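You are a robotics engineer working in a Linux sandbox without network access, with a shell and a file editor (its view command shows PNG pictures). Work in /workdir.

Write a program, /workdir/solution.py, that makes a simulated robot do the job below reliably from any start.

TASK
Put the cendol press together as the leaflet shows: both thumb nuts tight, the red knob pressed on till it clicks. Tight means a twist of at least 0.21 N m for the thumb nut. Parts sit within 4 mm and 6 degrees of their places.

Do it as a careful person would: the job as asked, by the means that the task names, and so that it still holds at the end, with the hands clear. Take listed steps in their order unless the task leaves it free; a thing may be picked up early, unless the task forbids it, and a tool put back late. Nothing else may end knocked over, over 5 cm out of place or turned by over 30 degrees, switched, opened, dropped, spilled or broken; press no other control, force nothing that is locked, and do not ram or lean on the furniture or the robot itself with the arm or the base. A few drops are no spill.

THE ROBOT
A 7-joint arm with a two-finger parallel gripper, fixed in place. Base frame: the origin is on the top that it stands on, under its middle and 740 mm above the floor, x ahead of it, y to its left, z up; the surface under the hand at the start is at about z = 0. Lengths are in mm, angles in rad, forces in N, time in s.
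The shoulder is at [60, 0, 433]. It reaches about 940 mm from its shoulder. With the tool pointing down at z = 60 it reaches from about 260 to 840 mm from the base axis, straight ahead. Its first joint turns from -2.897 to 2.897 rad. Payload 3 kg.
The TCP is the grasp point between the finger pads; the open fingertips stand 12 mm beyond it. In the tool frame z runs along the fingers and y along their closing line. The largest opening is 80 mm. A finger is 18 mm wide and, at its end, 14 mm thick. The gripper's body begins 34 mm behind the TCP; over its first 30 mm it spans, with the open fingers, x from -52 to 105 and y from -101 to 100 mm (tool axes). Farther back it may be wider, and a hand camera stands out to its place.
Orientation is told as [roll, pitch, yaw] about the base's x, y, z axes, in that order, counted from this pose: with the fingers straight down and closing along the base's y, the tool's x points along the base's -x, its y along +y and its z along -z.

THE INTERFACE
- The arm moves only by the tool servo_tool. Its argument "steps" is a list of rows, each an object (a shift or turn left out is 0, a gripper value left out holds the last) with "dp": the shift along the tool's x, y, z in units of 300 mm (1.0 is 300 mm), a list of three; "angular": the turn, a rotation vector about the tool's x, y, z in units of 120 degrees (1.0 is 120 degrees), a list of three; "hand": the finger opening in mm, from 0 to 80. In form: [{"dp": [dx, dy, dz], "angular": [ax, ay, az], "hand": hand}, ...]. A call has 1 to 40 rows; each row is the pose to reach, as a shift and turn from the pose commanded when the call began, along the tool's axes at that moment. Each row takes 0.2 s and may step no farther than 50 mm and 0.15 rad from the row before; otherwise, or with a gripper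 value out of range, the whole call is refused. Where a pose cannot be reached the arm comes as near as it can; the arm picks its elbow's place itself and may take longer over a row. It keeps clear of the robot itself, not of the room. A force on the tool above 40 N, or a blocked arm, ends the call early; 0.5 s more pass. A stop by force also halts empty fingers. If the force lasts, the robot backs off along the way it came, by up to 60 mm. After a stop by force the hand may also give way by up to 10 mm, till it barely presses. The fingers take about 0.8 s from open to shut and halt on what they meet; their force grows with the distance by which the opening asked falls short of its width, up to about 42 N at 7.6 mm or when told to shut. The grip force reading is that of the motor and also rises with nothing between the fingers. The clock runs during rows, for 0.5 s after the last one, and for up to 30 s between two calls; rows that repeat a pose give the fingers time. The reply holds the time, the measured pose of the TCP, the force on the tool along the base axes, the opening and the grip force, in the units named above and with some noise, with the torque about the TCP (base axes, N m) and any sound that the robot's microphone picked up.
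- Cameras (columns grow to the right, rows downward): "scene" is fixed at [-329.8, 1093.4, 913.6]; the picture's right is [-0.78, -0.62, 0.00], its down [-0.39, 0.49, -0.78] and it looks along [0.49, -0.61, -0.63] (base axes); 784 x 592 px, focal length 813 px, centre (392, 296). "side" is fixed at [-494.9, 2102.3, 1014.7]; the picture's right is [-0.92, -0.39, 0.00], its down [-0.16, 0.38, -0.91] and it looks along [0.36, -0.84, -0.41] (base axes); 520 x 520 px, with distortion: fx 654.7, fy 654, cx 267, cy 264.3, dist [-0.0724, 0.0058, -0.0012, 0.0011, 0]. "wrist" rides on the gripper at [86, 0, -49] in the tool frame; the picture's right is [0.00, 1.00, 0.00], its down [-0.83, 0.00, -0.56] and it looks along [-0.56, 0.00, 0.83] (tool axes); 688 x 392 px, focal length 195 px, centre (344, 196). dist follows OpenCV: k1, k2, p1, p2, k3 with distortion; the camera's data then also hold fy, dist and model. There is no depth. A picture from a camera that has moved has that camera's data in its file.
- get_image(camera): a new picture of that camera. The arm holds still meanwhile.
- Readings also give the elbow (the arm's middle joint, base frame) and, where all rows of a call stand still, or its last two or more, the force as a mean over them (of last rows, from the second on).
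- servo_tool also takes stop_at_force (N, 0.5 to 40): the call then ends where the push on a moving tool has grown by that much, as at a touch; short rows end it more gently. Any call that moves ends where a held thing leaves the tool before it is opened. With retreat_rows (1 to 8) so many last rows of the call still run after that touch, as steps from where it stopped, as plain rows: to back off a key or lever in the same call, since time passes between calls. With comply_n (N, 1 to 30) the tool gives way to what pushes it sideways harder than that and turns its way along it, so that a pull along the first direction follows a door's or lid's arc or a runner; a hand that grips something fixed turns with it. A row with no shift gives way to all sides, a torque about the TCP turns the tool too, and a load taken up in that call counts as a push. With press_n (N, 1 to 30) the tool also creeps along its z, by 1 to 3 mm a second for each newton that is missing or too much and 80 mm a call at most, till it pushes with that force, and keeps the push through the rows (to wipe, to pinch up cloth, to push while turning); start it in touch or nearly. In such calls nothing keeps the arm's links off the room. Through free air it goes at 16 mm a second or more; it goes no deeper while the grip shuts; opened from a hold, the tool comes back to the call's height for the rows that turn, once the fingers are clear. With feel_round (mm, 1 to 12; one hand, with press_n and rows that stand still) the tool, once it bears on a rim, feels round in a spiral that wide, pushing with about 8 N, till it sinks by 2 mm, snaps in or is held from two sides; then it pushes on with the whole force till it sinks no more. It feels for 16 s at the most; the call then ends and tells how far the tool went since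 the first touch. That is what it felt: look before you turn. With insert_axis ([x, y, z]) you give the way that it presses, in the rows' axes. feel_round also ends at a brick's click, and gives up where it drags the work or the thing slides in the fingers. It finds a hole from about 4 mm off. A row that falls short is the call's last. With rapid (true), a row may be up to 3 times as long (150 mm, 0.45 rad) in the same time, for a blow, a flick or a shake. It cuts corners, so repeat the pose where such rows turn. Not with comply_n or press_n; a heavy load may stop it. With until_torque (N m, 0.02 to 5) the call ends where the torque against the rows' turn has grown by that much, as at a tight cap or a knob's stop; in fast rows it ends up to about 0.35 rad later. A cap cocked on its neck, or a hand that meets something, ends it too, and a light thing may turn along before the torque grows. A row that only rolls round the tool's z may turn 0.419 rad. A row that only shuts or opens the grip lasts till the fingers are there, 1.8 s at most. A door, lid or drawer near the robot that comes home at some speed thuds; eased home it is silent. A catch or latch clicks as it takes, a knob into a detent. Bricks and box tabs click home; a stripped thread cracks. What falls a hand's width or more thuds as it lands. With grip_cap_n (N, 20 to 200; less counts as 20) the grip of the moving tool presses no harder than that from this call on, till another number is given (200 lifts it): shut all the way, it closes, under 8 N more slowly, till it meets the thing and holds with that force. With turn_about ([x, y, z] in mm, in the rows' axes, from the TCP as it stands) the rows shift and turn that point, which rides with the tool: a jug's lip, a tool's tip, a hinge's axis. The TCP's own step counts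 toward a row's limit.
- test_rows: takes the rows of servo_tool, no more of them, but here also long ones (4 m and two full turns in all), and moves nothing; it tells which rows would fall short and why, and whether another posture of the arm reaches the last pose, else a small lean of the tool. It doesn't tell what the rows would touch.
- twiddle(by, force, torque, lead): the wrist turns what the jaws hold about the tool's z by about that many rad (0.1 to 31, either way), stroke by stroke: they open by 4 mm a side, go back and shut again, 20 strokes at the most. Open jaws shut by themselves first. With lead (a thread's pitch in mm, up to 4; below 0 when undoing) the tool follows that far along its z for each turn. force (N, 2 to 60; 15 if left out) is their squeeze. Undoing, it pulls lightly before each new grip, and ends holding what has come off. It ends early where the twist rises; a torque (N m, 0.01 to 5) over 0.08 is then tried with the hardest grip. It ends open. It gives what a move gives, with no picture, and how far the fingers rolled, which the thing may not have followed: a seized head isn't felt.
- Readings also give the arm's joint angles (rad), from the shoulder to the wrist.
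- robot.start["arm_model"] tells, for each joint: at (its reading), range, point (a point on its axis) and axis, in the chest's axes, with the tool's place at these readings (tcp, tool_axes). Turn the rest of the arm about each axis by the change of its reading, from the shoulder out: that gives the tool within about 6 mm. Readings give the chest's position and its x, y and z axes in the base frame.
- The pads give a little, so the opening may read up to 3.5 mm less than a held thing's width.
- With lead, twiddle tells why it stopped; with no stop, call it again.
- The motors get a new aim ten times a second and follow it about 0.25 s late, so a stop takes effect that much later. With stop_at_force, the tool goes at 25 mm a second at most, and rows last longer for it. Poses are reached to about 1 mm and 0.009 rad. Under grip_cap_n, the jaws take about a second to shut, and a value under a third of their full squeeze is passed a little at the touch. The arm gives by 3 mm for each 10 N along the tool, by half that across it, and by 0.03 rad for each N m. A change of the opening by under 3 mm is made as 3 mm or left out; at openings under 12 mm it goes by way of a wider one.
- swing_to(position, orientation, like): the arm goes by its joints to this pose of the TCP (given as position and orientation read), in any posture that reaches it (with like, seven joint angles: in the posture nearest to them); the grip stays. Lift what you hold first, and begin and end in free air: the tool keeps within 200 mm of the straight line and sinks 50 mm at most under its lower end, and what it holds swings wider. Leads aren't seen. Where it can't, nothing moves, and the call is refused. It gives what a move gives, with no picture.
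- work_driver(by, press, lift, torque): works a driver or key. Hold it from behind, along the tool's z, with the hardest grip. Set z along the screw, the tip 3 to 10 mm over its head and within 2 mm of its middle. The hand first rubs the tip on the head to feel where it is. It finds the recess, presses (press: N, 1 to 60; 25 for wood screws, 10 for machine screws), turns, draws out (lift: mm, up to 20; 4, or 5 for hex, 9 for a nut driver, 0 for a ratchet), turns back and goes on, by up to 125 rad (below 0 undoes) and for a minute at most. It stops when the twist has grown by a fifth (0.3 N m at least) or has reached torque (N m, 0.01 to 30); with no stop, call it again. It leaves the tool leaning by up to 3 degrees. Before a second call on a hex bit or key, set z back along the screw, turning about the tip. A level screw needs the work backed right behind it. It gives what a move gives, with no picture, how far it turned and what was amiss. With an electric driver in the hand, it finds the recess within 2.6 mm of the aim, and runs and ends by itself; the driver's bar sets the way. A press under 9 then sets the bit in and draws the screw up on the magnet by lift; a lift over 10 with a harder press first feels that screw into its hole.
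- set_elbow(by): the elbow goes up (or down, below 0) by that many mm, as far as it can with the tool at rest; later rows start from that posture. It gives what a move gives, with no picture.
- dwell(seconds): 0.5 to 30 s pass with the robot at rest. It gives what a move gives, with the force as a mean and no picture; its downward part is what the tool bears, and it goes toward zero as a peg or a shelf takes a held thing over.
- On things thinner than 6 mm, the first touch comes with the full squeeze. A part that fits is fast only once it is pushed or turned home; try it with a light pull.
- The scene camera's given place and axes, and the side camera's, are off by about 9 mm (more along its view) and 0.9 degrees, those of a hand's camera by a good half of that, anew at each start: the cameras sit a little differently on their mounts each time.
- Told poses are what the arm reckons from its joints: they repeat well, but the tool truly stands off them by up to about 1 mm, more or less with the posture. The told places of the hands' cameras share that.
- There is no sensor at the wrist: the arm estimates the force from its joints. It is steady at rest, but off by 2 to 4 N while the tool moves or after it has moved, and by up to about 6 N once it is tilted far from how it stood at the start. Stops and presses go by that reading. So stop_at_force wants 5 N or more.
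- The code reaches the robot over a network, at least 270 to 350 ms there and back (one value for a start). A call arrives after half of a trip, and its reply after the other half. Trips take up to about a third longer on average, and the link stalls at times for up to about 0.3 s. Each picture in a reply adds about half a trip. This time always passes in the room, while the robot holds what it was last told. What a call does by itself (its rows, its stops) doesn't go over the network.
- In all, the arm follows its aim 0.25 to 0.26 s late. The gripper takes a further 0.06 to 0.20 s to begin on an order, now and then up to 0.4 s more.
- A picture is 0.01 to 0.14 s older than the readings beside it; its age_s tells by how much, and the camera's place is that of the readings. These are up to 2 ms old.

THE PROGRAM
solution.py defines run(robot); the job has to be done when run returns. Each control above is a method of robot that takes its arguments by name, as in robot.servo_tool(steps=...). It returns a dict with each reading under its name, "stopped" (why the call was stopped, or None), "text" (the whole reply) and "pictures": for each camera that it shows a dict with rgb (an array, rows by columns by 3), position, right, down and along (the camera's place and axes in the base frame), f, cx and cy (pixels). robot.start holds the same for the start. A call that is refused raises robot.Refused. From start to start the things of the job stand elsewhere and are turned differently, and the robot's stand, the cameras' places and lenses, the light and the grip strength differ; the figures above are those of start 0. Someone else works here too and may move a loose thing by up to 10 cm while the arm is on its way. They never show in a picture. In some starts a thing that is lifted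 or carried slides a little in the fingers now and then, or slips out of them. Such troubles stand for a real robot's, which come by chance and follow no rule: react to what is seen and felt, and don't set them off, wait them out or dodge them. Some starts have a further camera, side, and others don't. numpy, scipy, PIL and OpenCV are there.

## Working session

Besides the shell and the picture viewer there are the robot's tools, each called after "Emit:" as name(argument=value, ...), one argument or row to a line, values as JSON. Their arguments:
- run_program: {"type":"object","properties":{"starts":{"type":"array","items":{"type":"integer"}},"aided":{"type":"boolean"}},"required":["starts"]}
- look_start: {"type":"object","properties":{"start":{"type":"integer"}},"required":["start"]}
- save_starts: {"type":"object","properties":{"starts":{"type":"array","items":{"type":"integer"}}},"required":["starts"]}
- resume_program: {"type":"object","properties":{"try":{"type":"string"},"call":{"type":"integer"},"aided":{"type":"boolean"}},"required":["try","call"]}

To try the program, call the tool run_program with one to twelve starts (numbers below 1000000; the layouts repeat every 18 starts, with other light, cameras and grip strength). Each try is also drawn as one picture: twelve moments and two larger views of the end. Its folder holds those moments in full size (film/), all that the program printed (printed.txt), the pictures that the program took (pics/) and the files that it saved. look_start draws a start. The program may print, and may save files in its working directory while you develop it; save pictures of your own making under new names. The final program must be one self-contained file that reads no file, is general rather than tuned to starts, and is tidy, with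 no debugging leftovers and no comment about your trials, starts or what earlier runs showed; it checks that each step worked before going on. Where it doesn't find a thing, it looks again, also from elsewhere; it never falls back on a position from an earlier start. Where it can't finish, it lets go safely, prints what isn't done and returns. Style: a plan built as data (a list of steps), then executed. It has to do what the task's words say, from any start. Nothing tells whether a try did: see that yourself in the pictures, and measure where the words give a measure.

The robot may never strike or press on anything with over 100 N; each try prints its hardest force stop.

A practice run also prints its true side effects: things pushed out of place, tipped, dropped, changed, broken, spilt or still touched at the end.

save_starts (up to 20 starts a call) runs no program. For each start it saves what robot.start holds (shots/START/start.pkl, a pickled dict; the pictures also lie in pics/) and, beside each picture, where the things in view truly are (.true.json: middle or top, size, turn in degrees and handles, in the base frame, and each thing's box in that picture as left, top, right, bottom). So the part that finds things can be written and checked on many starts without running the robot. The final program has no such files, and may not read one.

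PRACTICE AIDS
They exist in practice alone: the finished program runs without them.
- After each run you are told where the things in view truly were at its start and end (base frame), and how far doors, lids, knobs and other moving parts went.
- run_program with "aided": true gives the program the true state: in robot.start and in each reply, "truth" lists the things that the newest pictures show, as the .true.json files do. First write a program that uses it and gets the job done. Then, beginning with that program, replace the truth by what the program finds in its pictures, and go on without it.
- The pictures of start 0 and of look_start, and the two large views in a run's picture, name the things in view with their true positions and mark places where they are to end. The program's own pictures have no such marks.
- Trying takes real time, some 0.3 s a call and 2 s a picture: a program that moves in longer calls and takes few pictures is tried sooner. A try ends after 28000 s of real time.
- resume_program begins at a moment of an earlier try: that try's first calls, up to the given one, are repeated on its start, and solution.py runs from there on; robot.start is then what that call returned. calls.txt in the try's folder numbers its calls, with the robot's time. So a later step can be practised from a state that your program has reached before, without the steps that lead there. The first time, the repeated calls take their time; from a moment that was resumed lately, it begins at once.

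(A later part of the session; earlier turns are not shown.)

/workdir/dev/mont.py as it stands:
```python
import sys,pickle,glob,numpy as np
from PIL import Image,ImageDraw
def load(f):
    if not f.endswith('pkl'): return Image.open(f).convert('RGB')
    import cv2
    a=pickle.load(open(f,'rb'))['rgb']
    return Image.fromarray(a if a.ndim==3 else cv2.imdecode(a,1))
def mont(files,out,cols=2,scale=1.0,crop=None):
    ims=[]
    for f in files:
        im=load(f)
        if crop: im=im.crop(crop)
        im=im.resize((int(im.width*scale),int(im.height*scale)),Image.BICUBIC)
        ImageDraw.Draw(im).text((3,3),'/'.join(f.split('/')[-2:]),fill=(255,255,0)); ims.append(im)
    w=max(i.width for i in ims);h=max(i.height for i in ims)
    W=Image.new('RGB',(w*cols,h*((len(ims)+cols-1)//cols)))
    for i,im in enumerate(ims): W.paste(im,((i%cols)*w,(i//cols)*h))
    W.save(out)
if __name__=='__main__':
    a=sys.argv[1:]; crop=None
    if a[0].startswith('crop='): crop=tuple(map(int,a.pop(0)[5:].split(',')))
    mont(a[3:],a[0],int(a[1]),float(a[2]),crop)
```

Emit:
run_program(
  starts=[0,1,2,7],
  aided=true,
)

```text
start 0: the program ran to its end; ended at 43 s after 31 calls; force stops 0; side effects: none; picture: runs/021_start0/film.png
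truly, at the start (base frame, mm): press base middle [264.0, 263.0, 89.0], turned -74.0 degrees; enamel bowl middle [345.0, 516.0, 24.0], turned 147.0 degrees; spacer middle [321.0, 117.0, 41.0], turned 26.0 degrees; spacer middle [319.0, -43.0, 41.0], turned -59.0 degrees; cradle plate middle [263.0, 10.0, 23.0], turned -90.0 degrees; yoke bar middle [190.0, 10.0, 25.0], turned -90.0 degrees; sieve cup middle [225.0, 623.0, 15.0], turned -86.0 degrees; barrel middle [384.0, 633.0, 34.0], turned -86.0 degrees; plunger middle [304.0, 628.0, 78.0], turned -86.0 degrees; barrel lid middle [228.0, 516.0, 12.0], turned -73.0 degrees; thumb nut middle [341.0, 39.0, 12.0], turned 89.0 degrees; thumb nut middle [360.0, -18.0, 12.0], turned -90.0 degrees; palm knob middle [212.0, 440.0, 20.0], turned 16.0 degrees; cendol press leaflet middle [563.0, 278.0, 133.0], turned -91.0 degrees; ribbed tray middle [285.0, 10.0, 10.0], turned -90.0 degrees
truly, at the end (base frame, mm): press base middle [264.0, 263.0, 89.0], turned -74.0 degrees; enamel bowl middle [345.0, 516.0, 24.0], turned 147.0 degrees; spacer middle [321.0, 117.0, 41.0], turned 26.0 degrees; spacer middle [319.0, -43.0, 41.0], turned -59.0 degrees; cradle plate middle [263.0, 10.0, 23.0], turned -90.0 degrees; yoke bar middle [190.0, 10.0, 25.0], turned -90.0 degrees; sieve cup middle [225.0, 623.0, 15.0], turned -86.0 degrees; barrel middle [384.0, 633.0, 34.0], turned -86.0 degrees; plunger middle [304.0, 628.0, 78.0], turned -86.0 degrees; barrel lid middle [228.0, 516.0, 12.0], turned -73.0 degrees; thumb nut middle [341.0, 39.0, 12.0], turned 89.0 degrees; thumb nut middle [360.0, -18.0, 12.0], turned -90.0 degrees; palm knob middle [212.0, 440.0, 20.0], turned 16.0 degrees; ribbed tray middle [285.0, 10.0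, 10.0], turned -90.0 degrees; cendol press leaflet middle [563.0, 278.0, 133.0], turned -91.0 degrees
t 42.3

start 1: the program ran to its end; ended at 42 s after 31 calls; force stops 0; side effects: none; picture: runs/021_start1/film.png
truly, at the start (base frame, mm): press base middle [319.0, 336.0, 89.0], turned -168.0 degrees; enamel bowl middle [360.0, 526.0, 24.0], turned -88.0 degrees; spacer middle [230.0, 199.0, 37.0], turned -31.0 degrees; spacer middle [368.0, -19.0, 41.0], turned -91.0 degrees; cradle plate middle [272.0, 58.0, 23.0], turned -91.0 degrees; yoke bar middle [199.0, 59.0, 25.0], turned -91.0 degrees; sieve cup middle [220.0, 662.0, 15.0], turned -88.0 degrees; barrel middle [380.0, 669.0, 34.0], turned -88.0 degrees; plunger middle [300.0, 666.0, 78.0], turned -88.0 degrees; barrel lid middle [223.0, 580.0, 12.0], turned -88.0 degrees; thumb nut middle [349.0, 156.0, 12.0], turned -20.0 degrees; thumb nut middle [369.0, 28.0, 12.0], turned -91.0 degrees; palm knob middle [267.0, 489.0, 20.0], turned -112.0 degrees
truly, at the end (base frame, mm): press base middle [319.0, 336.0, 89.0], turned -168.0 degrees; enamel bowl middle [360.0, 526.0, 24.0], turned -88.0 degrees; spacer middle [230.0, 199.0, 37.0], turned -31.0 degrees; spacer middle [368.0, -19.0, 41.0], turned -91.0 degrees; cradle plate middle [272.0, 58.0, 23.0], turned -91.0 degrees; yoke bar middle [199.0, 59.0, 25.0], turned -91.0 degrees; sieve cup middle [220.0, 662.0, 15.0], turned -88.0 degrees; barrel middle [380.0, 669.0, 34.0], turned -88.0 degrees; plunger middle [300.0, 666.0, 78.0], turned -88.0 degrees; barrel lid middle [223.0, 580.0, 12.0], turned -88.0 degrees; thumb nut middle [349.0, 156.0, 12.0], turned -20.0 degrees; thumb nut middle [369.0, 28.0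, 12.0], turned -91.0 degrees; palm knob middle [267.0, 489.0, 20.0], turned -112.0 degrees; ribbed tray middle [294.0, 58.0, 10.0], turned -91.0 degrees; cendol press leaflet middle [563.0, 406.0, 133.0], turned -92.0 degrees
t 41.0

start 2: the program ran to its end; ended at 43 s after 30 calls; force stops 0; side effects: none; picture: runs/021_start2/film.png
truly, at the start (base frame, mm): press base middle [329.0, -115.0, 89.0], turned -76.0 degrees; enamel bowl middle [528.0, 10.0, 24.0], turned -39.0 degrees; spacer middle [246.0, -271.0, 41.0], turned -137.0 degrees; spacer middle [137.0, -374.0, 41.0], turned -137.0 degrees; cradle plate middle [125.0, -252.0, 23.0], turned -137.0 degrees; yoke bar middle [75.0, -199.0, 25.0], turned -137.0 degrees; sieve cup middle [523.0, 215.0, 15.0], turned -138.0 degrees; barrel middle [631.0, 97.0, 34.0], turned -138.0 degrees; plunger middle [577.0, 156.0, 78.0], turned -138.0 degrees; barrel lid middle [463.0, 160.0, 12.0], turned -138.0 degrees; thumb nut middle [212.0, -303.0, 12.0], turned -137.0 degrees; thumb nut middle [172.0, -342.0, 12.0], turned -137.0 degrees; palm knob middle [402.0, 105.0, 20.0], turned -138.0 degrees; draining tray middle [513.0, 104.0, 7.0], turned -138.0 degrees; cendol press leaflet middle [462.0, -313.0, 133.0], turned -133.0 degrees
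truly, at the end (base frame, mm): press base middle [329.0, -115.0, 89.0], turned -76.0 degrees; enamel bowl middle [528.0, 10.0, 24.0], turned -39.0 degrees; spacer middle [246.0, -271.0, 41.0], turned -137.0 degrees; spacer middle [137.0, -374.0, 41.0], turned -137.0 degrees; cradle plate middle [125.0, -252.0, 23.0], turned -137.0 degrees; yoke bar middle [75.0, -199.0, 25.0], turned -137.0 degrees; sieve cup middle [523.0, 215.0, 15.0], turned -138.0 degrees; barrel middle [631.0, 97.0, 34.0], turned -138.0 degrees; plunger middle [577.0, 156.0, 78.0], turned -138.0 degrees; barrel lid middle [463.0, 160.0, 12.0], turned -138.0 degrees; thumb nut middle [212.0, -303.0, 12.0], turned -137.0 degrees; thumb nut middle [172.0, -342.0, 12.0], turned -137.0 degrees; palm knob middle [402.0, 105.0, 20.0], turned -138.0 degrees; ribbed tray middle [140.0, -268.0, 10.0], turned -137.0 degrees; cendol press leaflet middle [462.0, -313.0, 133.0], turned -133.0 degrees
t 42.1

start 7: the program ran to its end; ended at 42 s after 31 calls; force stops 0; side effects: none; picture: runs/021_start7/film.png
truly, at the start (base frame, mm): press base middle [437.0, -8.0, 89.0], turned -52.0 degrees; enamel bowl middle [555.0, 100.0, 24.0], turned -95.0 degrees; spacer middle [234.0, -216.0, 41.0], turned 158.0 degrees; spacer middle [271.0, -73.0, 37.0], turned 112.0 degrees; cradle plate middle [193.0, -179.0, 23.0], turned -135.0 degrees; yoke bar middle [141.0, -127.0, 25.0], turned -135.0 degrees; sieve cup middle [600.0, 286.0, 15.0], turned -141.0 degrees; barrel middle [700.0, 161.0, 34.0], turned -141.0 degrees; plunger middle [636.0, 208.0, 78.0], turned 4.0 degrees; barrel lid middle [536.0, 235.0, 12.0], turned -141.0 degrees; thumb nut middle [281.0, -228.0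, 12.0], turned -135.0 degrees; thumb nut middle [242.0, -267.0, 12.0], turned -135.0 degrees; palm knob middle [438.0, 178.0, 20.0], turned 70.0 degrees; cendol press leaflet middle [530.0, -251.0, 133.0], turned -136.0 degrees; ribbed tray middle [209.0, -194.0, 10.0], turned -135.0 degrees; draining tray middle [583.0, 176.0, 7.0], turned -141.0 degrees
truly, at the end (base frame, mm): press base middle [437.0, -8.0, 89.0], turned -52.0 degrees; enamel bowl middle [555.0, 100.0, 24.0], turned -95.0 degrees; spacer middle [234.0, -216.0, 41.0], turned 158.0 degrees; spacer middle [271.0, -73.0, 37.0], turned 112.0 degrees; cradle plate middle [193.0, -179.0, 23.0], turned -135.0 degrees; yoke bar middle [141.0, -127.0, 25.0], turned -135.0 degrees; sieve cup middle [600.0, 286.0, 15.0], turned -141.0 degrees; barrel middle [700.0, 161.0, 34.0], turned -141.0 degrees; plunger middle [636.0, 208.0, 78.0], turned 4.0 degrees; barrel lid middle [536.0, 235.0, 12.0], turned -141.0 degrees; thumb nut middle [281.0, -228.0, 12.0], turned -135.0 degrees; thumb nut middle [242.0, -267.0, 12.0], turned -135.0 degrees; palm knob middle [438.0, 178.0, 20.0], turned 70.0 degrees; ribbed tray middle [209.0, -194.0, 10.0], turned -135.0 degrees; cendol press leaflet middle [530.0, -251.0, 133.0], turned -136.0 degrees
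t 41.5
```

```bash
cd /workdir && python3 dev/mont.py v/a.png 3 0.72 runs/021_start2/*.pkl; grep -c REFUSED runs/021*/log.txt
```

```text
runs/021_start0/log.txt:0
runs/021_start1/log.txt:0
runs/021_start2/log.txt:0
runs/021_start7/log.txt:0
```

View /workdir/v/a.png

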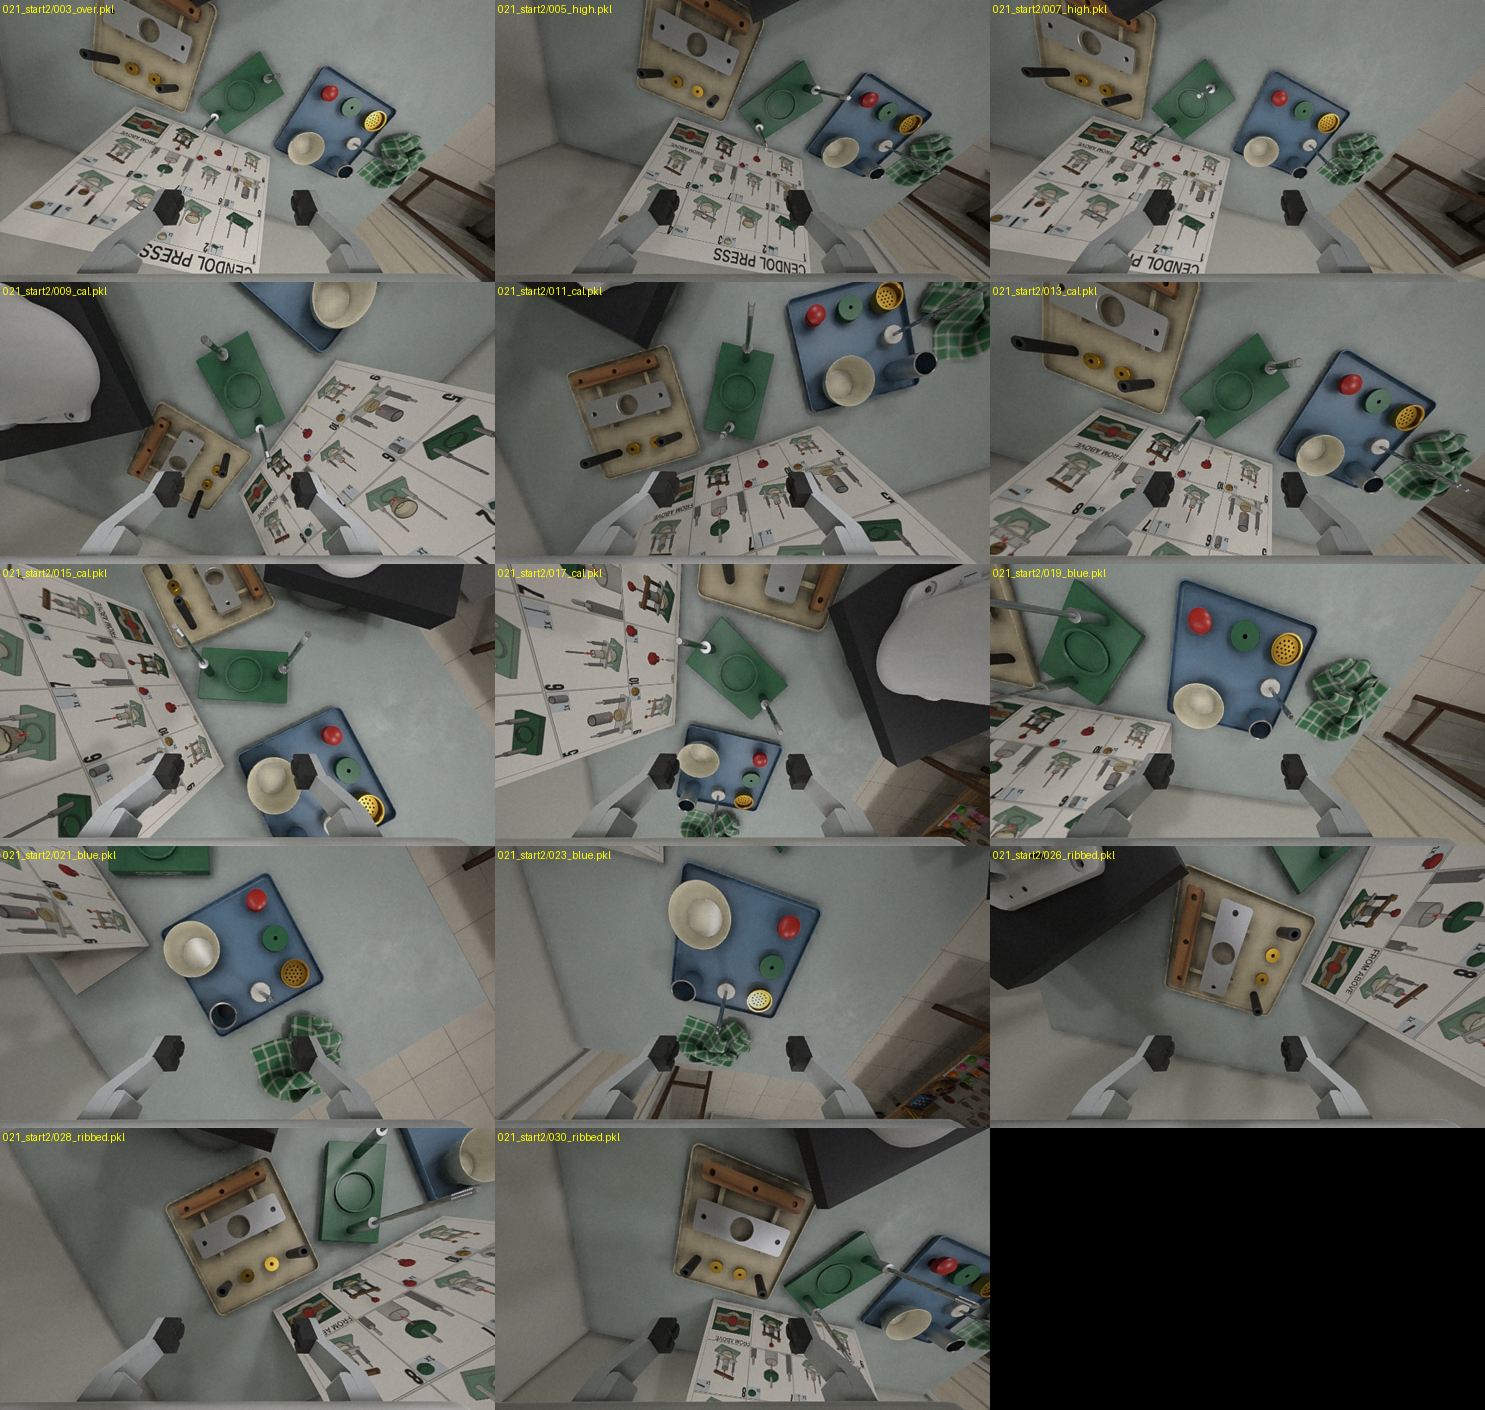

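Emit:
run_program(
  starts=[3,4,5,6,8,9,10,11,12,13,14,15],
  aided=true,
)

```text
start 3: the program ran to its end; ended at 45 s after 32 calls; force stops 0; side effects: none; picture: runs/022_start3/film.png
truly, at the start (base frame, mm): press base middle [309.0, 169.0, 89.0], turned -112.0 degrees; enamel bowl middle [355.0, 382.0, 24.0], turned -91.0 degrees; spacer middle [321.0, -4.0, 41.0], turned 33.0 degrees; spacer middle [339.0, -178.0, 41.0], turned 45.0 degrees; cradle plate middle [263.0, -90.0, 23.0], turned -90.0 degrees; yoke bar middle [190.0, -90.0, 25.0], turned -90.0 degrees; sieve cup middle [223.0, 527.0, 15.0], turned -91.0 degrees; barrel middle [383.0, 524.0, 34.0], turned -91.0 degrees; plunger middle [315.0, 491.0, 78.0], turned -80.0 degrees; barrel lid middle [221.0, 445.0, 12.0], turned -91.0 degrees; thumb nut middle [360.0, -62.0, 12.0], turned -90.0 degrees; thumb nut middle [360.0, -118.0, 12.0], turned -90.0 degrees; palm knob middle [210.0, 363.0, 20.0], turned 92.0 degrees; draining tray middle [296.0, 444.0, 7.0], turned -91.0 degrees; green napkin middle [288.0, 690.0, 15.0], its own corners [[259.0, 669.0, 1.0], [233.0, 700.0, 30.0], [226.0, 751.0, 3.0], [384.0, 616.0, 1.0]], 29% lying open
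truly, at the end (base frame, mm): press base middle [309.0, 169.0, 89.0], turned -112.0 degrees; enamel bowl middle [355.0, 382.0, 24.0], turned -91.0 degrees; spacer middle [321.0, -4.0, 41.0], turned 33.0 degrees; spacer middle [339.0, -178.0, 41.0], turned 45.0 degrees; cradle plate middle [263.0, -90.0, 23.0], turned -90.0 degrees; yoke bar middle [190.0, -90.0, 25.0], turned -90.0 degrees; sieve cup middle [223.0, 527.0, 15.0], turned -91.0 degrees; barrel middle [383.0, 524.0, 34.0], turned -91.0 degrees; plunger middle [315.0, 491.0, 78.0], turned -80.0 degrees; barrel lid middle [221.0, 445.0, 12.0], turned -91.0 degrees; thumb nut middle [360.0, -62.0, 12.0], turned -90.0 degrees; thumb nut middle [360.0, -118.0, 12.0], turned -90.0 degrees; palm knob middle [210.0, 363.0, 20.0], turned 92.0 degrees; ribbed tray middle [285.0, -90.0, 10.0], turned -90.0 degrees; cendol press leaflet middle [553.0, 150.0, 133.0], turned -87.0 degrees
t 43.9

start 4: the program ran to its end; ended at 49 s after 34 calls; force stops 0; side effects: none; picture: runs/022_start4/film.png
truly, at the start (base frame, mm): press base middle [263.0, 277.0, 89.0], turned -95.0 degrees; enamel bowl middle [345.0, 475.0, 24.0], turned -90.0 degrees; spacer middle [332.0, 95.0, 41.0], turned -13.0 degrees; spacer middle [337.0, -73.0, 41.0], turned -71.0 degrees; cradle plate middle [258.0, 20.0, 23.0], turned -93.0 degrees; yoke bar middle [185.0, 24.0, 25.0], turned -93.0 degrees; sieve cup middle [210.0, 617.0, 15.0], turned -90.0 degrees; barrel middle [370.0, 617.0, 34.0], turned -90.0 degrees; plunger middle [290.0, 617.0, 78.0], turned -90.0 degrees; barrel lid middle [210.0, 535.0, 12.0], turned -90.0 degrees; thumb nut middle [356.0, 43.0, 12.0], turned -93.0 degrees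; thumb nut middle [331.0, -11.0, 12.0], turned 137.0 degrees; palm knob middle [231.0, 466.0, 20.0], turned 115.0 degrees; cendol press leaflet middle [546.0, 273.0, 133.0], turned -88.0 degrees
truly, at the end (base frame, mm): press base middle [263.0, 277.0, 89.0], turned -95.0 degrees; enamel bowl middle [345.0, 475.0, 24.0], turned -90.0 degrees; spacer middle [332.0, 95.0, 41.0], turned -13.0 degrees; spacer middle [337.0, -73.0, 41.0], turned -71.0 degrees; cradle plate middle [258.0, 20.0, 23.0], turned -93.0 degrees; yoke bar middle [185.0, 24.0, 25.0], turned -93.0 degrees; sieve cup middle [210.0, 617.0, 15.0], turned -90.0 degrees; barrel middle [370.0, 617.0, 34.0], turned -90.0 degrees; plunger middle [290.0, 617.0, 78.0], turned -90.0 degrees; barrel lid middle [210.0, 535.0, 12.0], turned -90.0 degrees; thumb nut middle [356.0, 43.0, 12.0], turned -93.0 degrees; thumb nut middle [331.0, -11.0, 12.0], turned 137.0 degrees; palm knob middle [231.0, 466.0, 20.0], turned 115.0 degrees; ribbed tray middle [280.0, 19.0, 10.0], turned -93.0 degrees; cendol press leaflet middle [546.0, 273.0, 133.0], turned -88.0 degrees
t 48.7

start 5: the program ran to its end; ended at 44 s after 31 calls; force stops 0; side effects: none; picture: runs/022_start5/film.png
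truly, at the start (base frame, mm): press base middle [260.0, 256.0, 89.0], turned -87.0 degrees; enamel bowl middle [344.0, 497.0, 24.0], turned -115.0 degrees; spacer middle [360.0, 107.0, 41.0], turned -67.0 degrees; spacer middle [360.0, -65.0, 41.0], turned -90.0 degrees; cradle plate middle [263.0, 10.0, 23.0], turned -90.0 degrees; yoke bar middle [190.0, 10.0, 25.0], turned -90.0 degrees; sieve cup middle [239.0, 620.0, 15.0], turned -95.0 degrees; barrel middle [399.0, 606.0, 34.0], turned -95.0 degrees; plunger middle [319.0, 613.0, 78.0], turned -95.0 degrees; barrel lid middle [225.0, 525.0, 12.0], turned 26.0 degrees; thumb nut middle [360.0, 38.0, 12.0], turned -90.0 degrees; thumb nut middle [341.0, -15.0, 12.0], turned 36.0 degrees; palm knob middle [221.0, 429.0, 20.0], turned -137.0 degrees; cendol press leaflet middle [567.0, 321.0, 133.0], turned -90.0 degrees; ribbed tray middle [285.0, 10.0, 10.0], turned -90.0 degrees
truly, at the end (base frame, mm): press base middle [260.0, 256.0, 89.0], turned -87.0 degrees; enamel bowl middle [344.0, 497.0, 24.0], turned -115.0 degrees; spacer middle [360.0, 107.0, 41.0], turned -67.0 degrees; spacer middle [360.0, -65.0, 41.0], turned -90.0 degrees; cradle plate middle [263.0, 10.0, 23.0], turned -90.0 degrees; yoke bar middle [190.0, 10.0, 25.0], turned -90.0 degrees; sieve cup middle [239.0, 620.0, 15.0], turned -95.0 degrees; barrel middle [399.0, 606.0, 34.0], turned -95.0 degrees; plunger middle [319.0, 613.0, 78.0], turned -95.0 degrees; barrel lid middle [225.0, 525.0, 12.0], turned 26.0 degrees; thumb nut middle [360.0, 38.0, 12.0], turned -90.0 degrees; thumb nut middle [341.0, -15.0, 12.0], turned 36.0 degrees; palm knob middle [221.0, 429.0, 20.0], turned -137.0 degrees; ribbed tray middle [285.0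, 10.0, 10.0], turned -90.0 degrees; cendol press leaflet middle [567.0, 321.0, 133.0], turned -90.0 degrees
t 43.7

start 6: the program ran to its end; ended at 43 s after 30 calls; force stops 0; side effects: none; picture: runs/022_start6/film.png
truly, at the start (base frame, mm): press base middle [337.0, -97.0, 89.0], turned -7.0 degrees; enamel bowl middle [554.0, 32.0, 24.0], turned 55.0 degrees; spacer middle [226.0, -239.0, 41.0], turned 147.0 degrees; spacer middle [114.0, -369.0, 41.0], turned 103.0 degrees; cradle plate middle [122.0, -250.0, 23.0], turned -135.0 degrees; yoke bar middle [71.0, -198.0, 25.0], turned -135.0 degrees; sieve cup middle [514.0, 217.0, 15.0], turned -135.0 degrees; barrel middle [627.0, 104.0, 34.0], turned -135.0 degrees; plunger middle [571.0, 160.0, 78.0], turned -135.0 degrees; barrel lid middle [456.0, 159.0, 12.0], turned -135.0 degrees; thumb nut middle [211.0, -298.0, 12.0], turned -135.0 degrees; thumb nut middle [148.0, -332.0, 12.0], turned -141.0 degrees; palm knob middle [398.0, 101.0, 20.0], turned -135.0 degrees; draining tray middle [509.0, 106.0, 7.0], turned -135.0 degrees; green napkin middle [692.0, 285.0, 15.0], its own corners [[657.0, 290.0, 1.0], [660.0, 330.0, 30.0], [691.0, 371.0, 3.0], [707.0, 164.0, 1.0]], 29% lying open
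truly, at the end (base frame, mm): press base middle [337.0, -97.0, 89.0], turned -7.0 degrees; enamel bowl middle [554.0, 32.0, 24.0], turned 55.0 degrees; spacer middle [226.0, -239.0, 41.0], turned 147.0 degrees; spacer middle [114.0, -369.0, 41.0], turned 103.0 degrees; cradle plate middle [122.0, -250.0, 23.0], turned -135.0 degrees; yoke bar middle [71.0, -198.0, 25.0], turned -135.0 degrees; sieve cup middle [514.0, 217.0, 15.0], turned -135.0 degrees; barrel middle [627.0, 104.0, 34.0], turned -135.0 degrees; plunger middle [571.0, 160.0, 78.0], turned -135.0 degrees; barrel lid middle [456.0, 159.0, 12.0], turned -135.0 degrees; thumb nut middle [211.0, -298.0, 12.0], turned -135.0 degrees; thumb nut middle [148.0, -332.0, 12.0], turned -141.0 degrees; palm knob middle [398.0, 101.0, 20.0], turned -135.0 degrees; ribbed tray middle [138.0, -265.0, 10.0], turned -135.0 degrees; cendol press leaflet middle [513.0, -263.0, 133.0], turned -136.0 degrees
t 42.6

start 8: the program ran to its end; ended at 42 s after 31 calls; force stops 0; side effects: none; picture: runs/022_start8/film.png
truly, at the start (base frame, mm): press base middle [289.0, 264.0, 89.0], turned -88.0 degrees; enamel bowl middle [356.0, 492.0, 24.0], turned -88.0 degrees; spacer middle [328.0, 111.0, 41.0], turned -34.0 degrees; spacer middle [362.0, -58.0, 41.0], turned -87.0 degrees; cradle plate middle [261.0, 11.0, 23.0], turned -87.0 degrees; yoke bar middle [188.0, 7.0, 25.0], turned -87.0 degrees; sieve cup middle [217.0, 630.0, 15.0], turned -88.0 degrees; barrel middle [377.0, 635.0, 34.0], turned -88.0 degrees; plunger middle [297.0, 632.0, 78.0], turned -88.0 degrees; barrel lid middle [241.0, 547.0, 12.0], turned -82.0 degrees; thumb nut middle [356.0, 44.0, 12.0], turned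 -87.0 degrees; thumb nut middle [359.0, -12.0, 12.0], turned -87.0 degrees; palm knob middle [258.0, 457.0, 20.0], turned -160.0 degrees; cendol press leaflet middle [545.0, 252.0, 133.0], turned -90.0 degrees; ribbed tray middle [283.0, 12.0, 10.0], turned -87.0 degrees
truly, at the end (base frame, mm): press base middle [289.0, 264.0, 89.0], turned -88.0 degrees; enamel bowl middle [356.0, 492.0, 24.0], turned -88.0 degrees; spacer middle [328.0, 111.0, 41.0], turned -34.0 degrees; spacer middle [362.0, -58.0, 41.0], turned -87.0 degrees; cradle plate middle [261.0, 11.0, 23.0], turned -87.0 degrees; yoke bar middle [188.0, 7.0, 25.0], turned -87.0 degrees; sieve cup middle [217.0, 630.0, 15.0], turned -88.0 degrees; barrel middle [377.0, 635.0, 34.0], turned -88.0 degrees; plunger middle [297.0, 632.0, 78.0], turned -88.0 degrees; barrel lid middle [241.0, 547.0, 12.0], turned -82.0 degrees; thumb nut middle [356.0, 44.0, 12.0], turned -87.0 degrees; thumb nut middle [359.0, -12.0, 12.0], turned -87.0 degrees; palm knob middle [258.0, 457.0, 20.0], turned -160.0 degrees; ribbed tray middle [283.0, 12.0, 10.0], turned -87.0 degrees; cendol press leaflet middle [545.0, 252.0, 133.0], turned -90.0 degrees
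t 41.5

start 9: the program ran to its end; ended at 43 s after 32 calls; force stops 0; side effects: none; picture: runs/022_start9/film.png
truly, at the start (base frame, mm): press base middle [317.0, 180.0, 89.0], turned 178.0 degrees; enamel bowl middle [362.0, 344.0, 24.0], turned 64.0 degrees; spacer middle [325.0, 33.0, 41.0], turned -28.0 degrees; spacer middle [322.0, -135.0, 41.0], turned -134.0 degrees; cradle plate middle [259.0, -63.0, 23.0], turned -88.0 degrees; yoke bar middle [186.0, -66.0, 25.0], turned -88.0 degrees; sieve cup middle [237.0, 519.0, 15.0], turned -94.0 degrees; barrel middle [397.0, 508.0, 34.0], turned -94.0 degrees; plunger middle [317.0, 513.0, 78.0], turned -94.0 degrees; barrel lid middle [240.0, 424.0, 12.0], turned 158.0 degrees; thumb nut middle [355.0, -32.0, 12.0], turned -88.0 degrees; thumb nut middle [357.0, -88.0, 12.0], turned -88.0 degrees; palm knob middle [227.0, 355.0, 20.0], turned -94.0 degrees; draining tray middle [307.0, 432.0, 7.0], turned -94.0 degrees; green napkin middle [288.0, 690.0, 15.0], its own corners [[259.0, 669.0, 1.0], [233.0, 700.0, 30.0], [226.0, 751.0, 3.0], [384.0, 616.0, 1.0]], 29% lying open
truly, at the end (base frame, mm): press base middle [317.0, 180.0, 89.0], turned 178.0 degrees; enamel bowl middle [362.0, 344.0, 24.0], turned 64.0 degrees; spacer middle [325.0, 33.0, 41.0], turned -28.0 degrees; spacer middle [322.0, -135.0, 41.0], turned -134.0 degrees; cradle plate middle [259.0, -63.0, 23.0], turned -88.0 degrees; yoke bar middle [186.0, -66.0, 25.0], turned -88.0 degrees; sieve cup middle [237.0, 519.0, 15.0], turned -94.0 degrees; barrel middle [397.0, 508.0, 34.0], turned -94.0 degrees; plunger middle [317.0, 513.0, 78.0], turned -94.0 degrees; barrel lid middle [240.0, 424.0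, 12.0], turned 158.0 degrees; thumb nut middle [355.0, -32.0, 12.0], turned -88.0 degrees; thumb nut middle [357.0, -88.0, 12.0], turned -88.0 degrees; palm knob middle [227.0, 355.0, 20.0], turned -94.0 degrees; ribbed tray middle [281.0, -63.0, 10.0], turned -88.0 degrees; cendol press leaflet middle [559.0, 101.0, 133.0], turned -90.0 degrees
t 42.6

start 10: the program ran to its end; ended at 43 s after 30 calls; force stops 0; side effects: none; picture: runs/022_start10/film.png
truly, at the start (base frame, mm): press base middle [278.0, 385.0, 89.0], turned 9.0 degrees; enamel bowl middle [333.0, 596.0, 24.0], turned 40.0 degrees; spacer middle [321.0, 242.0, 37.0], turned 179.0 degrees; spacer middle [324.0, 180.0, 41.0], turned -135.0 degrees; cradle plate middle [263.0, 110.0, 23.0], turned -90.0 degrees; yoke bar middle [190.0, 110.0, 25.0], turned -90.0 degrees; sieve cup middle [195.0, 695.0, 15.0], turned -64.0 degrees; barrel middle [370.0, 717.0, 34.0], turned -90.0 degrees; plunger middle [301.0, 731.0, 78.0], turned 83.0 degrees; barrel lid middle [200.0, 615.0, 12.0], turned 87.0 degrees; thumb nut middle [335.0, 129.0, 12.0], turned -7.0 degrees; thumb nut middle [329.0, 33.0, 12.0], turned -90.0 degrees; palm knob middle [210.0, 553.0, 20.0], turned -90.0 degrees; draining tray middle [285.0, 635.0, 7.0], turned -90.0 degrees; cendol press leaflet middle [557.0, 432.0, 133.0], turned -89.0 degrees
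truly, at the end (base frame, mm): press base middle [278.0, 385.0, 89.0], turned 9.0 degrees; enamel bowl middle [333.0, 596.0, 24.0], turned 40.0 degrees; spacer middle [321.0, 242.0, 37.0], turned 179.0 degrees; spacer middle [324.0, 180.0, 41.0], turned -135.0 degrees; cradle plate middle [263.0, 110.0, 23.0], turned -90.0 degrees; yoke bar middle [190.0, 110.0, 25.0], turned -90.0 degrees; sieve cup middle [195.0, 695.0, 15.0], turned -64.0 degrees; barrel middle [370.0, 717.0, 34.0], turned -90.0 degrees; plunger middle [301.0, 731.0, 78.0], turned 83.0 degrees; barrel lid middle [200.0, 615.0, 12.0], turned 87.0 degrees; thumb nut middle [335.0, 129.0, 12.0], turned -7.0 degrees; thumb nut middle [329.0, 33.0, 12.0], turned -90.0 degrees; palm knob middle [210.0, 553.0, 20.0], turned -90.0 degrees; ribbed tray middle [285.0, 110.0, 10.0], turned -90.0 degrees; cendol press leaflet middle [557.0, 432.0, 133.0], turned -89.0 degrees
t 42.2

start 11: the program ran to its end; ended at 48 s after 32 calls; force stops 0; side effects: none; picture: runs/022_start11/film.png
truly, at the start (base frame, mm): press base middle [293.0, 179.0, 89.0], turned -169.0 degrees; enamel bowl middle [334.0, 360.0, 24.0], turned 0.0 degrees; spacer middle [320.0, -177.0, 41.0], turned 143.0 degrees; spacer middle [319.0, -130.0, 41.0], turned 66.0 degrees; cradle plate middle [263.0, -90.0, 23.0], turned -90.0 degrees; yoke bar middle [190.0, -90.0, 25.0], turned -90.0 degrees; sieve cup middle [217.0, 530.0, 15.0], turned -90.0 degrees; barrel middle [377.0, 530.0, 34.0], turned -90.0 degrees; plunger middle [290.0, 488.0, 78.0], turned 168.0 degrees; barrel lid middle [218.0, 448.0, 12.0], turned -90.0 degrees; thumb nut middle [360.0, -62.0, 12.0], turned -90.0 degrees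; thumb nut middle [360.0, -118.0, 12.0], turned -90.0 degrees; palm knob middle [218.0, 366.0, 20.0], turned -90.0 degrees; cendol press leaflet middle [553.0, 200.0, 133.0], turned -88.0 degrees; draining tray middle [293.0, 448.0, 7.0], turned -90.0 degrees
truly, at the end (base frame, mm): press base middle [293.0, 179.0, 89.0], turned -169.0 degrees; enamel bowl middle [334.0, 360.0, 24.0], turned 0.0 degrees; spacer middle [320.0, -177.0, 41.0], turned 143.0 degrees; spacer middle [319.0, -130.0, 41.0], turned 66.0 degrees; cradle plate middle [263.0, -90.0, 23.0], turned -90.0 degrees; yoke bar middle [190.0, -90.0, 25.0], turned -90.0 degrees; sieve cup middle [217.0, 530.0, 15.0], turned -90.0 degrees; barrel middle [377.0, 530.0, 34.0], turned -90.0 degrees; plunger middle [290.0, 488.0, 78.0], turned 168.0 degrees; barrel lid middle [218.0, 448.0, 12.0], turned -90.0 degrees; thumb nut middle [360.0, -62.0, 12.0], turned -90.0 degrees; thumb nut middle [360.0, -118.0, 12.0], turned -90.0 degrees; palm knob middle [218.0, 366.0, 20.0], turned -90.0 degrees; ribbed tray middle [285.0, -90.0, 10.0], turned -90.0 degrees; cendol press leaflet middle [553.0, 200.0, 133.0], turned -88.0 degrees
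t 47.3

start 12: the program ran to its end; ended at 41 s after 31 calls; force stops 0; side effects: none; picture: runs/022_start12/film.png
truly, at the start (base frame, mm): press base middle [319.0, 330.0, 89.0], turned 29.0 degrees; enamel bowl middle [354.0, 546.0, 24.0], turned -51.0 degrees; spacer middle [328.0, 147.0, 41.0], turned -122.0 degrees; spacer middle [357.0, -14.0, 41.0], turned -87.0 degrees; cradle plate middle [256.0, 56.0, 23.0], turned -87.0 degrees; yoke bar middle [183.0, 52.0, 25.0], turned -87.0 degrees; sieve cup middle [209.0, 674.0, 15.0], turned -163.0 degrees; barrel middle [391.0, 678.0, 34.0], turned -86.0 degrees; plunger middle [307.0, 663.0, 78.0], turned 22.0 degrees; barrel lid middle [237.0, 586.0, 12.0], turned -86.0 degrees; thumb nut middle [331.0, 82.0, 12.0], turned 61.0 degrees; thumb nut middle [354.0, 33.0, 12.0], turned -87.0 degrees; palm knob middle [228.0, 511.0, 20.0], turned -114.0 degrees
truly, at the end (base frame, mm): press base middle [319.0, 330.0, 89.0], turned 29.0 degrees; enamel bowl middle [354.0, 546.0, 24.0], turned -51.0 degrees; spacer middle [328.0, 147.0, 41.0], turned -122.0 degrees; spacer middle [357.0, -14.0, 41.0], turned -87.0 degrees; cradle plate middle [256.0, 56.0, 23.0], turned -87.0 degrees; yoke bar middle [183.0, 52.0, 25.0], turned -87.0 degrees; sieve cup middle [209.0, 674.0, 15.0], turned -163.0 degrees; barrel middle [391.0, 678.0, 34.0], turned -86.0 degrees; plunger middle [307.0, 663.0, 78.0], turned 22.0 degrees; barrel lid middle [237.0, 586.0, 12.0], turned -86.0 degrees; thumb nut middle [331.0, 82.0, 12.0], turned 61.0 degrees; thumb nut middle [354.0, 33.0, 12.0], turned -87.0 degrees; palm knob middle [228.0, 511.0, 20.0], turned -114.0 degrees; ribbed tray middle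 [278.0, 57.0, 10.0], turned -87.0 degrees; cendol press leaflet middle [566.0, 339.0, 133.0], turned -89.0 degrees
t 40.8

start 13: the program ran to its end; ended at 44 s after 31 calls; force stops 0; side effects: none; picture: runs/022_start13/film.png
truly, at the start (base frame, mm): press base middle [264.0, 324.0, 89.0], turned -97.0 degrees; enamel bowl middle [355.0, 526.0, 24.0], turned -89.0 degrees; spacer middle [346.0, 164.0, 41.0], turned 32.0 degrees; spacer middle [347.0, -9.0, 41.0], turned -38.0 degrees; cradle plate middle [260.0, 71.0, 23.0], turned -88.0 degrees; yoke bar middle [187.0, 69.0, 25.0], turned -88.0 degrees; sieve cup middle [217.0, 683.0, 15.0], turned 98.0 degrees; barrel middle [379.0, 669.0, 34.0], turned -89.0 degrees; plunger middle [299.0, 668.0, 78.0], turned -89.0 degrees; barrel lid middle [220.0, 585.0, 12.0], turned -89.0 degrees; thumb nut middle [356.0, 103.0, 12.0], turned -88.0 degrees; thumb nut middle [358.0, 47.0, 12.0], turned -88.0 degrees; palm knob middle [240.0, 494.0, 20.0], turned -162.0 degrees
truly, at the end (base frame, mm): press base middle [264.0, 324.0, 89.0], turned -97.0 degrees; enamel bowl middle [355.0, 526.0, 24.0], turned -89.0 degrees; spacer middle [346.0, 164.0, 41.0], turned 32.0 degrees; spacer middle [347.0, -9.0, 41.0], turned -38.0 degrees; cradle plate middle [260.0, 71.0, 23.0], turned -88.0 degrees; yoke bar middle [187.0, 69.0, 25.0], turned -88.0 degrees; sieve cup middle [217.0, 683.0, 15.0], turned 98.0 degrees; barrel middle [379.0, 669.0, 34.0], turned -89.0 degrees; plunger middle [299.0, 668.0, 78.0], turned -89.0 degrees; barrel lid middle [220.0, 585.0, 12.0], turned -89.0 degrees; thumb nut middle [356.0, 103.0, 12.0], turned -88.0 degrees; thumb nut middle [358.0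, 47.0, 12.0], turned -88.0 degrees; palm knob middle [240.0, 494.0, 20.0], turned -162.0 degrees; ribbed tray middle [282.0, 72.0, 10.0], turned -88.0 degrees; cendol press leaflet middle [560.0, 376.0, 133.0], turned -89.0 degrees
t 42.8

start 14: the program ran to its end; ended at 46 s after 32 calls; force stops 0; side effects: none; picture: runs/022_start14/film.png
truly, at the start (base frame, mm): press base middle [321.0, 208.0, 89.0], turned 20.0 degrees; enamel bowl middle [316.0, 462.0, 24.0], turned 83.0 degrees; spacer middle [343.0, 42.0, 41.0], turned -83.0 degrees; spacer middle [363.0, -107.0, 41.0], turned -83.0 degrees; cradle plate middle [257.0, -45.0, 23.0], turned -83.0 degrees; yoke bar middle [184.0, -54.0, 25.0], turned -83.0 degrees; sieve cup middle [221.0, 573.0, 15.0], turned 81.0 degrees; barrel middle [386.0, 558.0, 34.0], turned -99.0 degrees; plunger middle [307.0, 571.0, 78.0], turned -99.0 degrees; barrel lid middle [216.0, 502.0, 12.0], turned -99.0 degrees; thumb nut middle [349.0, -5.0, 12.0], turned -83.0 degrees; thumb nut middle [357.0, -60.0, 12.0], turned -83.0 degrees; palm knob middle [207.0, 344.0, 16.0], turned 92.0 degrees; draining tray middle [290.0, 491.0, 7.0], turned -99.0 degrees; green napkin middle [288.0, 740.0, 15.0], its own corners [[259.0, 719.0, 1.0], [234.0, 750.0, 30.0], [226.0, 801.0, 3.0], [384.0, 666.0, 1.0]], 29% lying open
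truly, at the end (base frame, mm): press base middle [321.0, 208.0, 89.0], turned 20.0 degrees; enamel bowl middle [316.0, 462.0, 24.0], turned 83.0 degrees; spacer middle [343.0, 42.0, 41.0], turned -83.0 degrees; spacer middle [363.0, -107.0, 41.0], turned -83.0 degrees; cradle plate middle [257.0, -45.0, 23.0], turned -83.0 degrees; yoke bar middle [184.0, -54.0, 25.0], turned -83.0 degrees; sieve cup middle [221.0, 573.0, 15.0], turned 81.0 degrees; barrel middle [386.0, 558.0, 34.0], turned -99.0 degrees; plunger middle [307.0, 571.0, 78.0], turned -99.0 degrees; barrel lid middle [216.0, 502.0, 12.0], turned -99.0 degrees; thumb nut middle [349.0, -5.0, 12.0], turned -83.0 degrees; thumb nut middle [357.0, -60.0, 12.0], turned -83.0 degrees; palm knob middle [207.0, 344.0, 16.0], turned 92.0 degrees; ribbed tray middle [279.0, -42.0, 10.0], turned -83.0 degrees; cendol press leaflet middle [561.0, 192.0, 133.0], turned -87.0 degrees
t 45.4

start 15: the program ran to its end; ended at 40 s after 31 calls; force stops 0; side effects: none; picture: runs/022_start15/film.png
truly, at the start (base frame, mm): press base middle [347.0, -103.0, 89.0], turned 58.0 degrees; enamel bowl middle [509.0, 21.0, 24.0], turned -135.0 degrees; spacer middle [247.0, -266.0, 41.0], turned -135.0 degrees; spacer middle [140.0, -371.0, 41.0], turned -135.0 degrees; cradle plate middle [126.0, -249.0, 23.0], turned -135.0 degrees; yoke bar middle [74.0, -197.0, 25.0], turned -135.0 degrees; sieve cup middle [514.0, 217.0, 15.0], turned -135.0 degrees; barrel middle [627.0, 104.0, 34.0], turned -135.0 degrees; plunger middle [535.0, 134.0, 78.0], turned -147.0 degrees; barrel lid middle [456.0, 159.0, 12.0], turned -135.0 degrees; thumb nut middle [214.0, -299.0, 12.0], turned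 -135.0 degrees; thumb nut middle [174.0, -338.0, 12.0], turned -135.0 degrees; palm knob middle [371.0, 116.0, 20.0], turned -18.0 degrees; draining tray middle [509.0, 106.0, 7.0], turned -135.0 degrees; green napkin middle [692.0, 285.0, 15.0], its own corners [[657.0, 290.0, 1.0], [660.0, 330.0, 30.0], [691.0, 371.0, 3.0], [707.0, 164.0, 1.0]], 29% lying open; cendol press leaflet middle [510.0, -259.0, 133.0], turned -132.0 degrees
truly, at the end (base frame, mm): press base middle [347.0, -103.0, 89.0], turned 58.0 degrees; enamel bowl middle [509.0, 21.0, 24.0], turned -135.0 degrees; spacer middle [247.0, -266.0, 41.0], turned -135.0 degrees; spacer middle [140.0, -371.0, 41.0], turned -135.0 degrees; cradle plate middle [126.0, -249.0, 23.0], turned -135.0 degrees; yoke bar middle [74.0, -197.0, 25.0], turned -135.0 degrees; sieve cup middle [514.0, 217.0, 15.0], turned -135.0 degrees; barrel middle [627.0, 104.0, 34.0], turned -135.0 degrees; plunger middle [535.0, 134.0, 78.0], turned -147.0 degrees; barrel lid middle [456.0, 159.0, 12.0], turned -135.0 degrees; thumb nut middle [214.0, -299.0, 12.0], turned -135.0 degrees; thumb nut middle [174.0, -338.0, 12.0], turned -135.0 degrees; palm knob middle [371.0, 116.0, 20.0], turned -18.0 degrees; ribbed tray middle [141.0, -265.0, 10.0], turned -135.0 degrees; cendol press leaflet middle [510.0, -259.0, 133.0], turned -132.0 degrees
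t 39.9
```

Emit:
run_program(
  starts=[16,17],
  aided=true,
)

```text
start 16: the program ran to its end; ended at 47 s after 32 calls; force stops 0; side effects: none; picture: runs/023_start16/film.png
truly, at the start (base frame, mm): press base middle [303.0, 274.0, 89.0], turned 169.0 degrees; enamel bowl middle [345.0, 475.0, 24.0], turned -90.0 degrees; spacer middle [360.0, 85.0, 41.0], turned -90.0 degrees; spacer middle [360.0, -65.0, 41.0], turned -90.0 degrees; cradle plate middle [263.0, 10.0, 23.0], turned -90.0 degrees; yoke bar middle [190.0, 10.0, 25.0], turned -90.0 degrees; sieve cup middle [210.0, 617.0, 15.0], turned -90.0 degrees; barrel middle [370.0, 617.0, 34.0], turned -90.0 degrees; plunger middle [290.0, 617.0, 78.0], turned -90.0 degrees; barrel lid middle [186.0, 449.0, 12.0], turned -69.0 degrees; thumb nut middle [360.0, 38.0, 12.0], turned -90.0 degrees; thumb nut middle [360.0, -18.0, 12.0], turned -90.0 degrees; palm knob middle [307.0, 563.0, 20.0], turned -92.0 degrees; draining tray middle [285.0, 535.0, 7.0], turned -90.0 degrees; cendol press leaflet middle [543.0, 352.0, 133.0], turned -90.0 degrees
truly, at the end (base frame, mm): press base middle [303.0, 274.0, 89.0], turned 169.0 degrees; enamel bowl middle [345.0, 475.0, 24.0], turned -90.0 degrees; spacer middle [360.0, 85.0, 41.0], turned -90.0 degrees; spacer middle [360.0, -65.0, 41.0], turned -90.0 degrees; cradle plate middle [263.0, 10.0, 23.0], turned -90.0 degrees; yoke bar middle [190.0, 10.0, 25.0], turned -90.0 degrees; sieve cup middle [210.0, 617.0, 15.0], turned -90.0 degrees; barrel middle [370.0, 617.0, 34.0], turned -90.0 degrees; plunger middle [290.0, 617.0, 78.0], turned -90.0 degrees; barrel lid middle [186.0, 449.0, 12.0], turned -69.0 degrees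; thumb nut middle [360.0, 38.0, 12.0], turned -90.0 degrees; thumb nut middle [360.0, -18.0, 12.0], turned -90.0 degrees; palm knob middle [307.0, 563.0, 20.0], turned -92.0 degrees; ribbed tray middle [285.0, 10.0, 10.0], turned -90.0 degrees; cendol press leaflet middle [543.0, 352.0, 133.0], turned -90.0 degrees
t 45.9

start 17: the program ran to its end; ended at 44 s after 31 calls; force stops 0; side effects: none; picture: runs/023_start17/film.png
truly, at the start (base frame, mm): press base middle [383.0, -16.0, 89.0], turned -136.0 degrees; enamel bowl middle [604.0, 86.0, 24.0], turned -130.0 degrees; spacer middle [330.0, -176.0, 41.0], turned -13.0 degrees; spacer middle [178.0, -274.0, 41.0], turned -74.0 degrees; cradle plate middle [193.0, -179.0, 23.0], turned -135.0 degrees; yoke bar middle [141.0, -127.0, 25.0], turned -135.0 degrees; sieve cup middle [594.0, 282.0, 15.0], turned -130.0 degrees; barrel middle [715.0, 178.0, 34.0], turned -130.0 degrees; plunger middle [655.0, 230.0, 78.0], turned -130.0 degrees; barrel lid middle [566.0, 190.0, 12.0], turned -43.0 degrees; thumb nut middle [266.0, -214.0, 12.0], turned 167.0 degrees; thumb nut middle [242.0, -267.0, 12.0], turned -135.0 degrees; palm knob middle [498.0, 106.0, 20.0], turned -124.0 degrees; cendol press leaflet middle [582.0, -221.0, 133.0], turned -135.0 degrees; draining tray middle [598.0, 171.0, 7.0], turned -130.0 degrees
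truly, at the end (base frame, mm): press base middle [383.0, -16.0, 89.0], turned -136.0 degrees; enamel bowl middle [604.0, 86.0, 24.0], turned -130.0 degrees; spacer middle [330.0, -176.0, 41.0], turned -13.0 degrees; spacer middle [178.0, -274.0, 41.0], turned -74.0 degrees; cradle plate middle [193.0, -179.0, 23.0], turned -135.0 degrees; yoke bar middle [141.0, -127.0, 25.0], turned -135.0 degrees; sieve cup middle [594.0, 282.0, 15.0], turned -130.0 degrees; barrel middle [715.0, 178.0, 34.0], turned -130.0 degrees; plunger middle [655.0, 230.0, 78.0], turned -130.0 degrees; barrel lid middle [566.0, 190.0, 12.0], turned -43.0 degrees; thumb nut middle [266.0, -214.0, 12.0], turned 167.0 degrees; thumb nut middle [242.0, -267.0, 12.0], turned -135.0 degrees; palm knob middle [498.0, 106.0, 20.0], turned -124.0 degrees; ribbed tray middle [209.0, -194.0, 10.0], turned -135.0 degrees; cendol press leaflet middle [582.0, -221.0, 133.0], turned -135.0 degrees
t 43.0
```

```bash
cd /workdir && rm -rf runs/02[123]*/pics runs/02[123]*/film; python3 dev/mont.py crop=174,40,514,340 v/a.png 4 1.1 runs/003_start7/0{15,17,18,19,20,21,23,24,25,26,27,28,29,30,31}_*.pkl
```

```text
(no output)
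```

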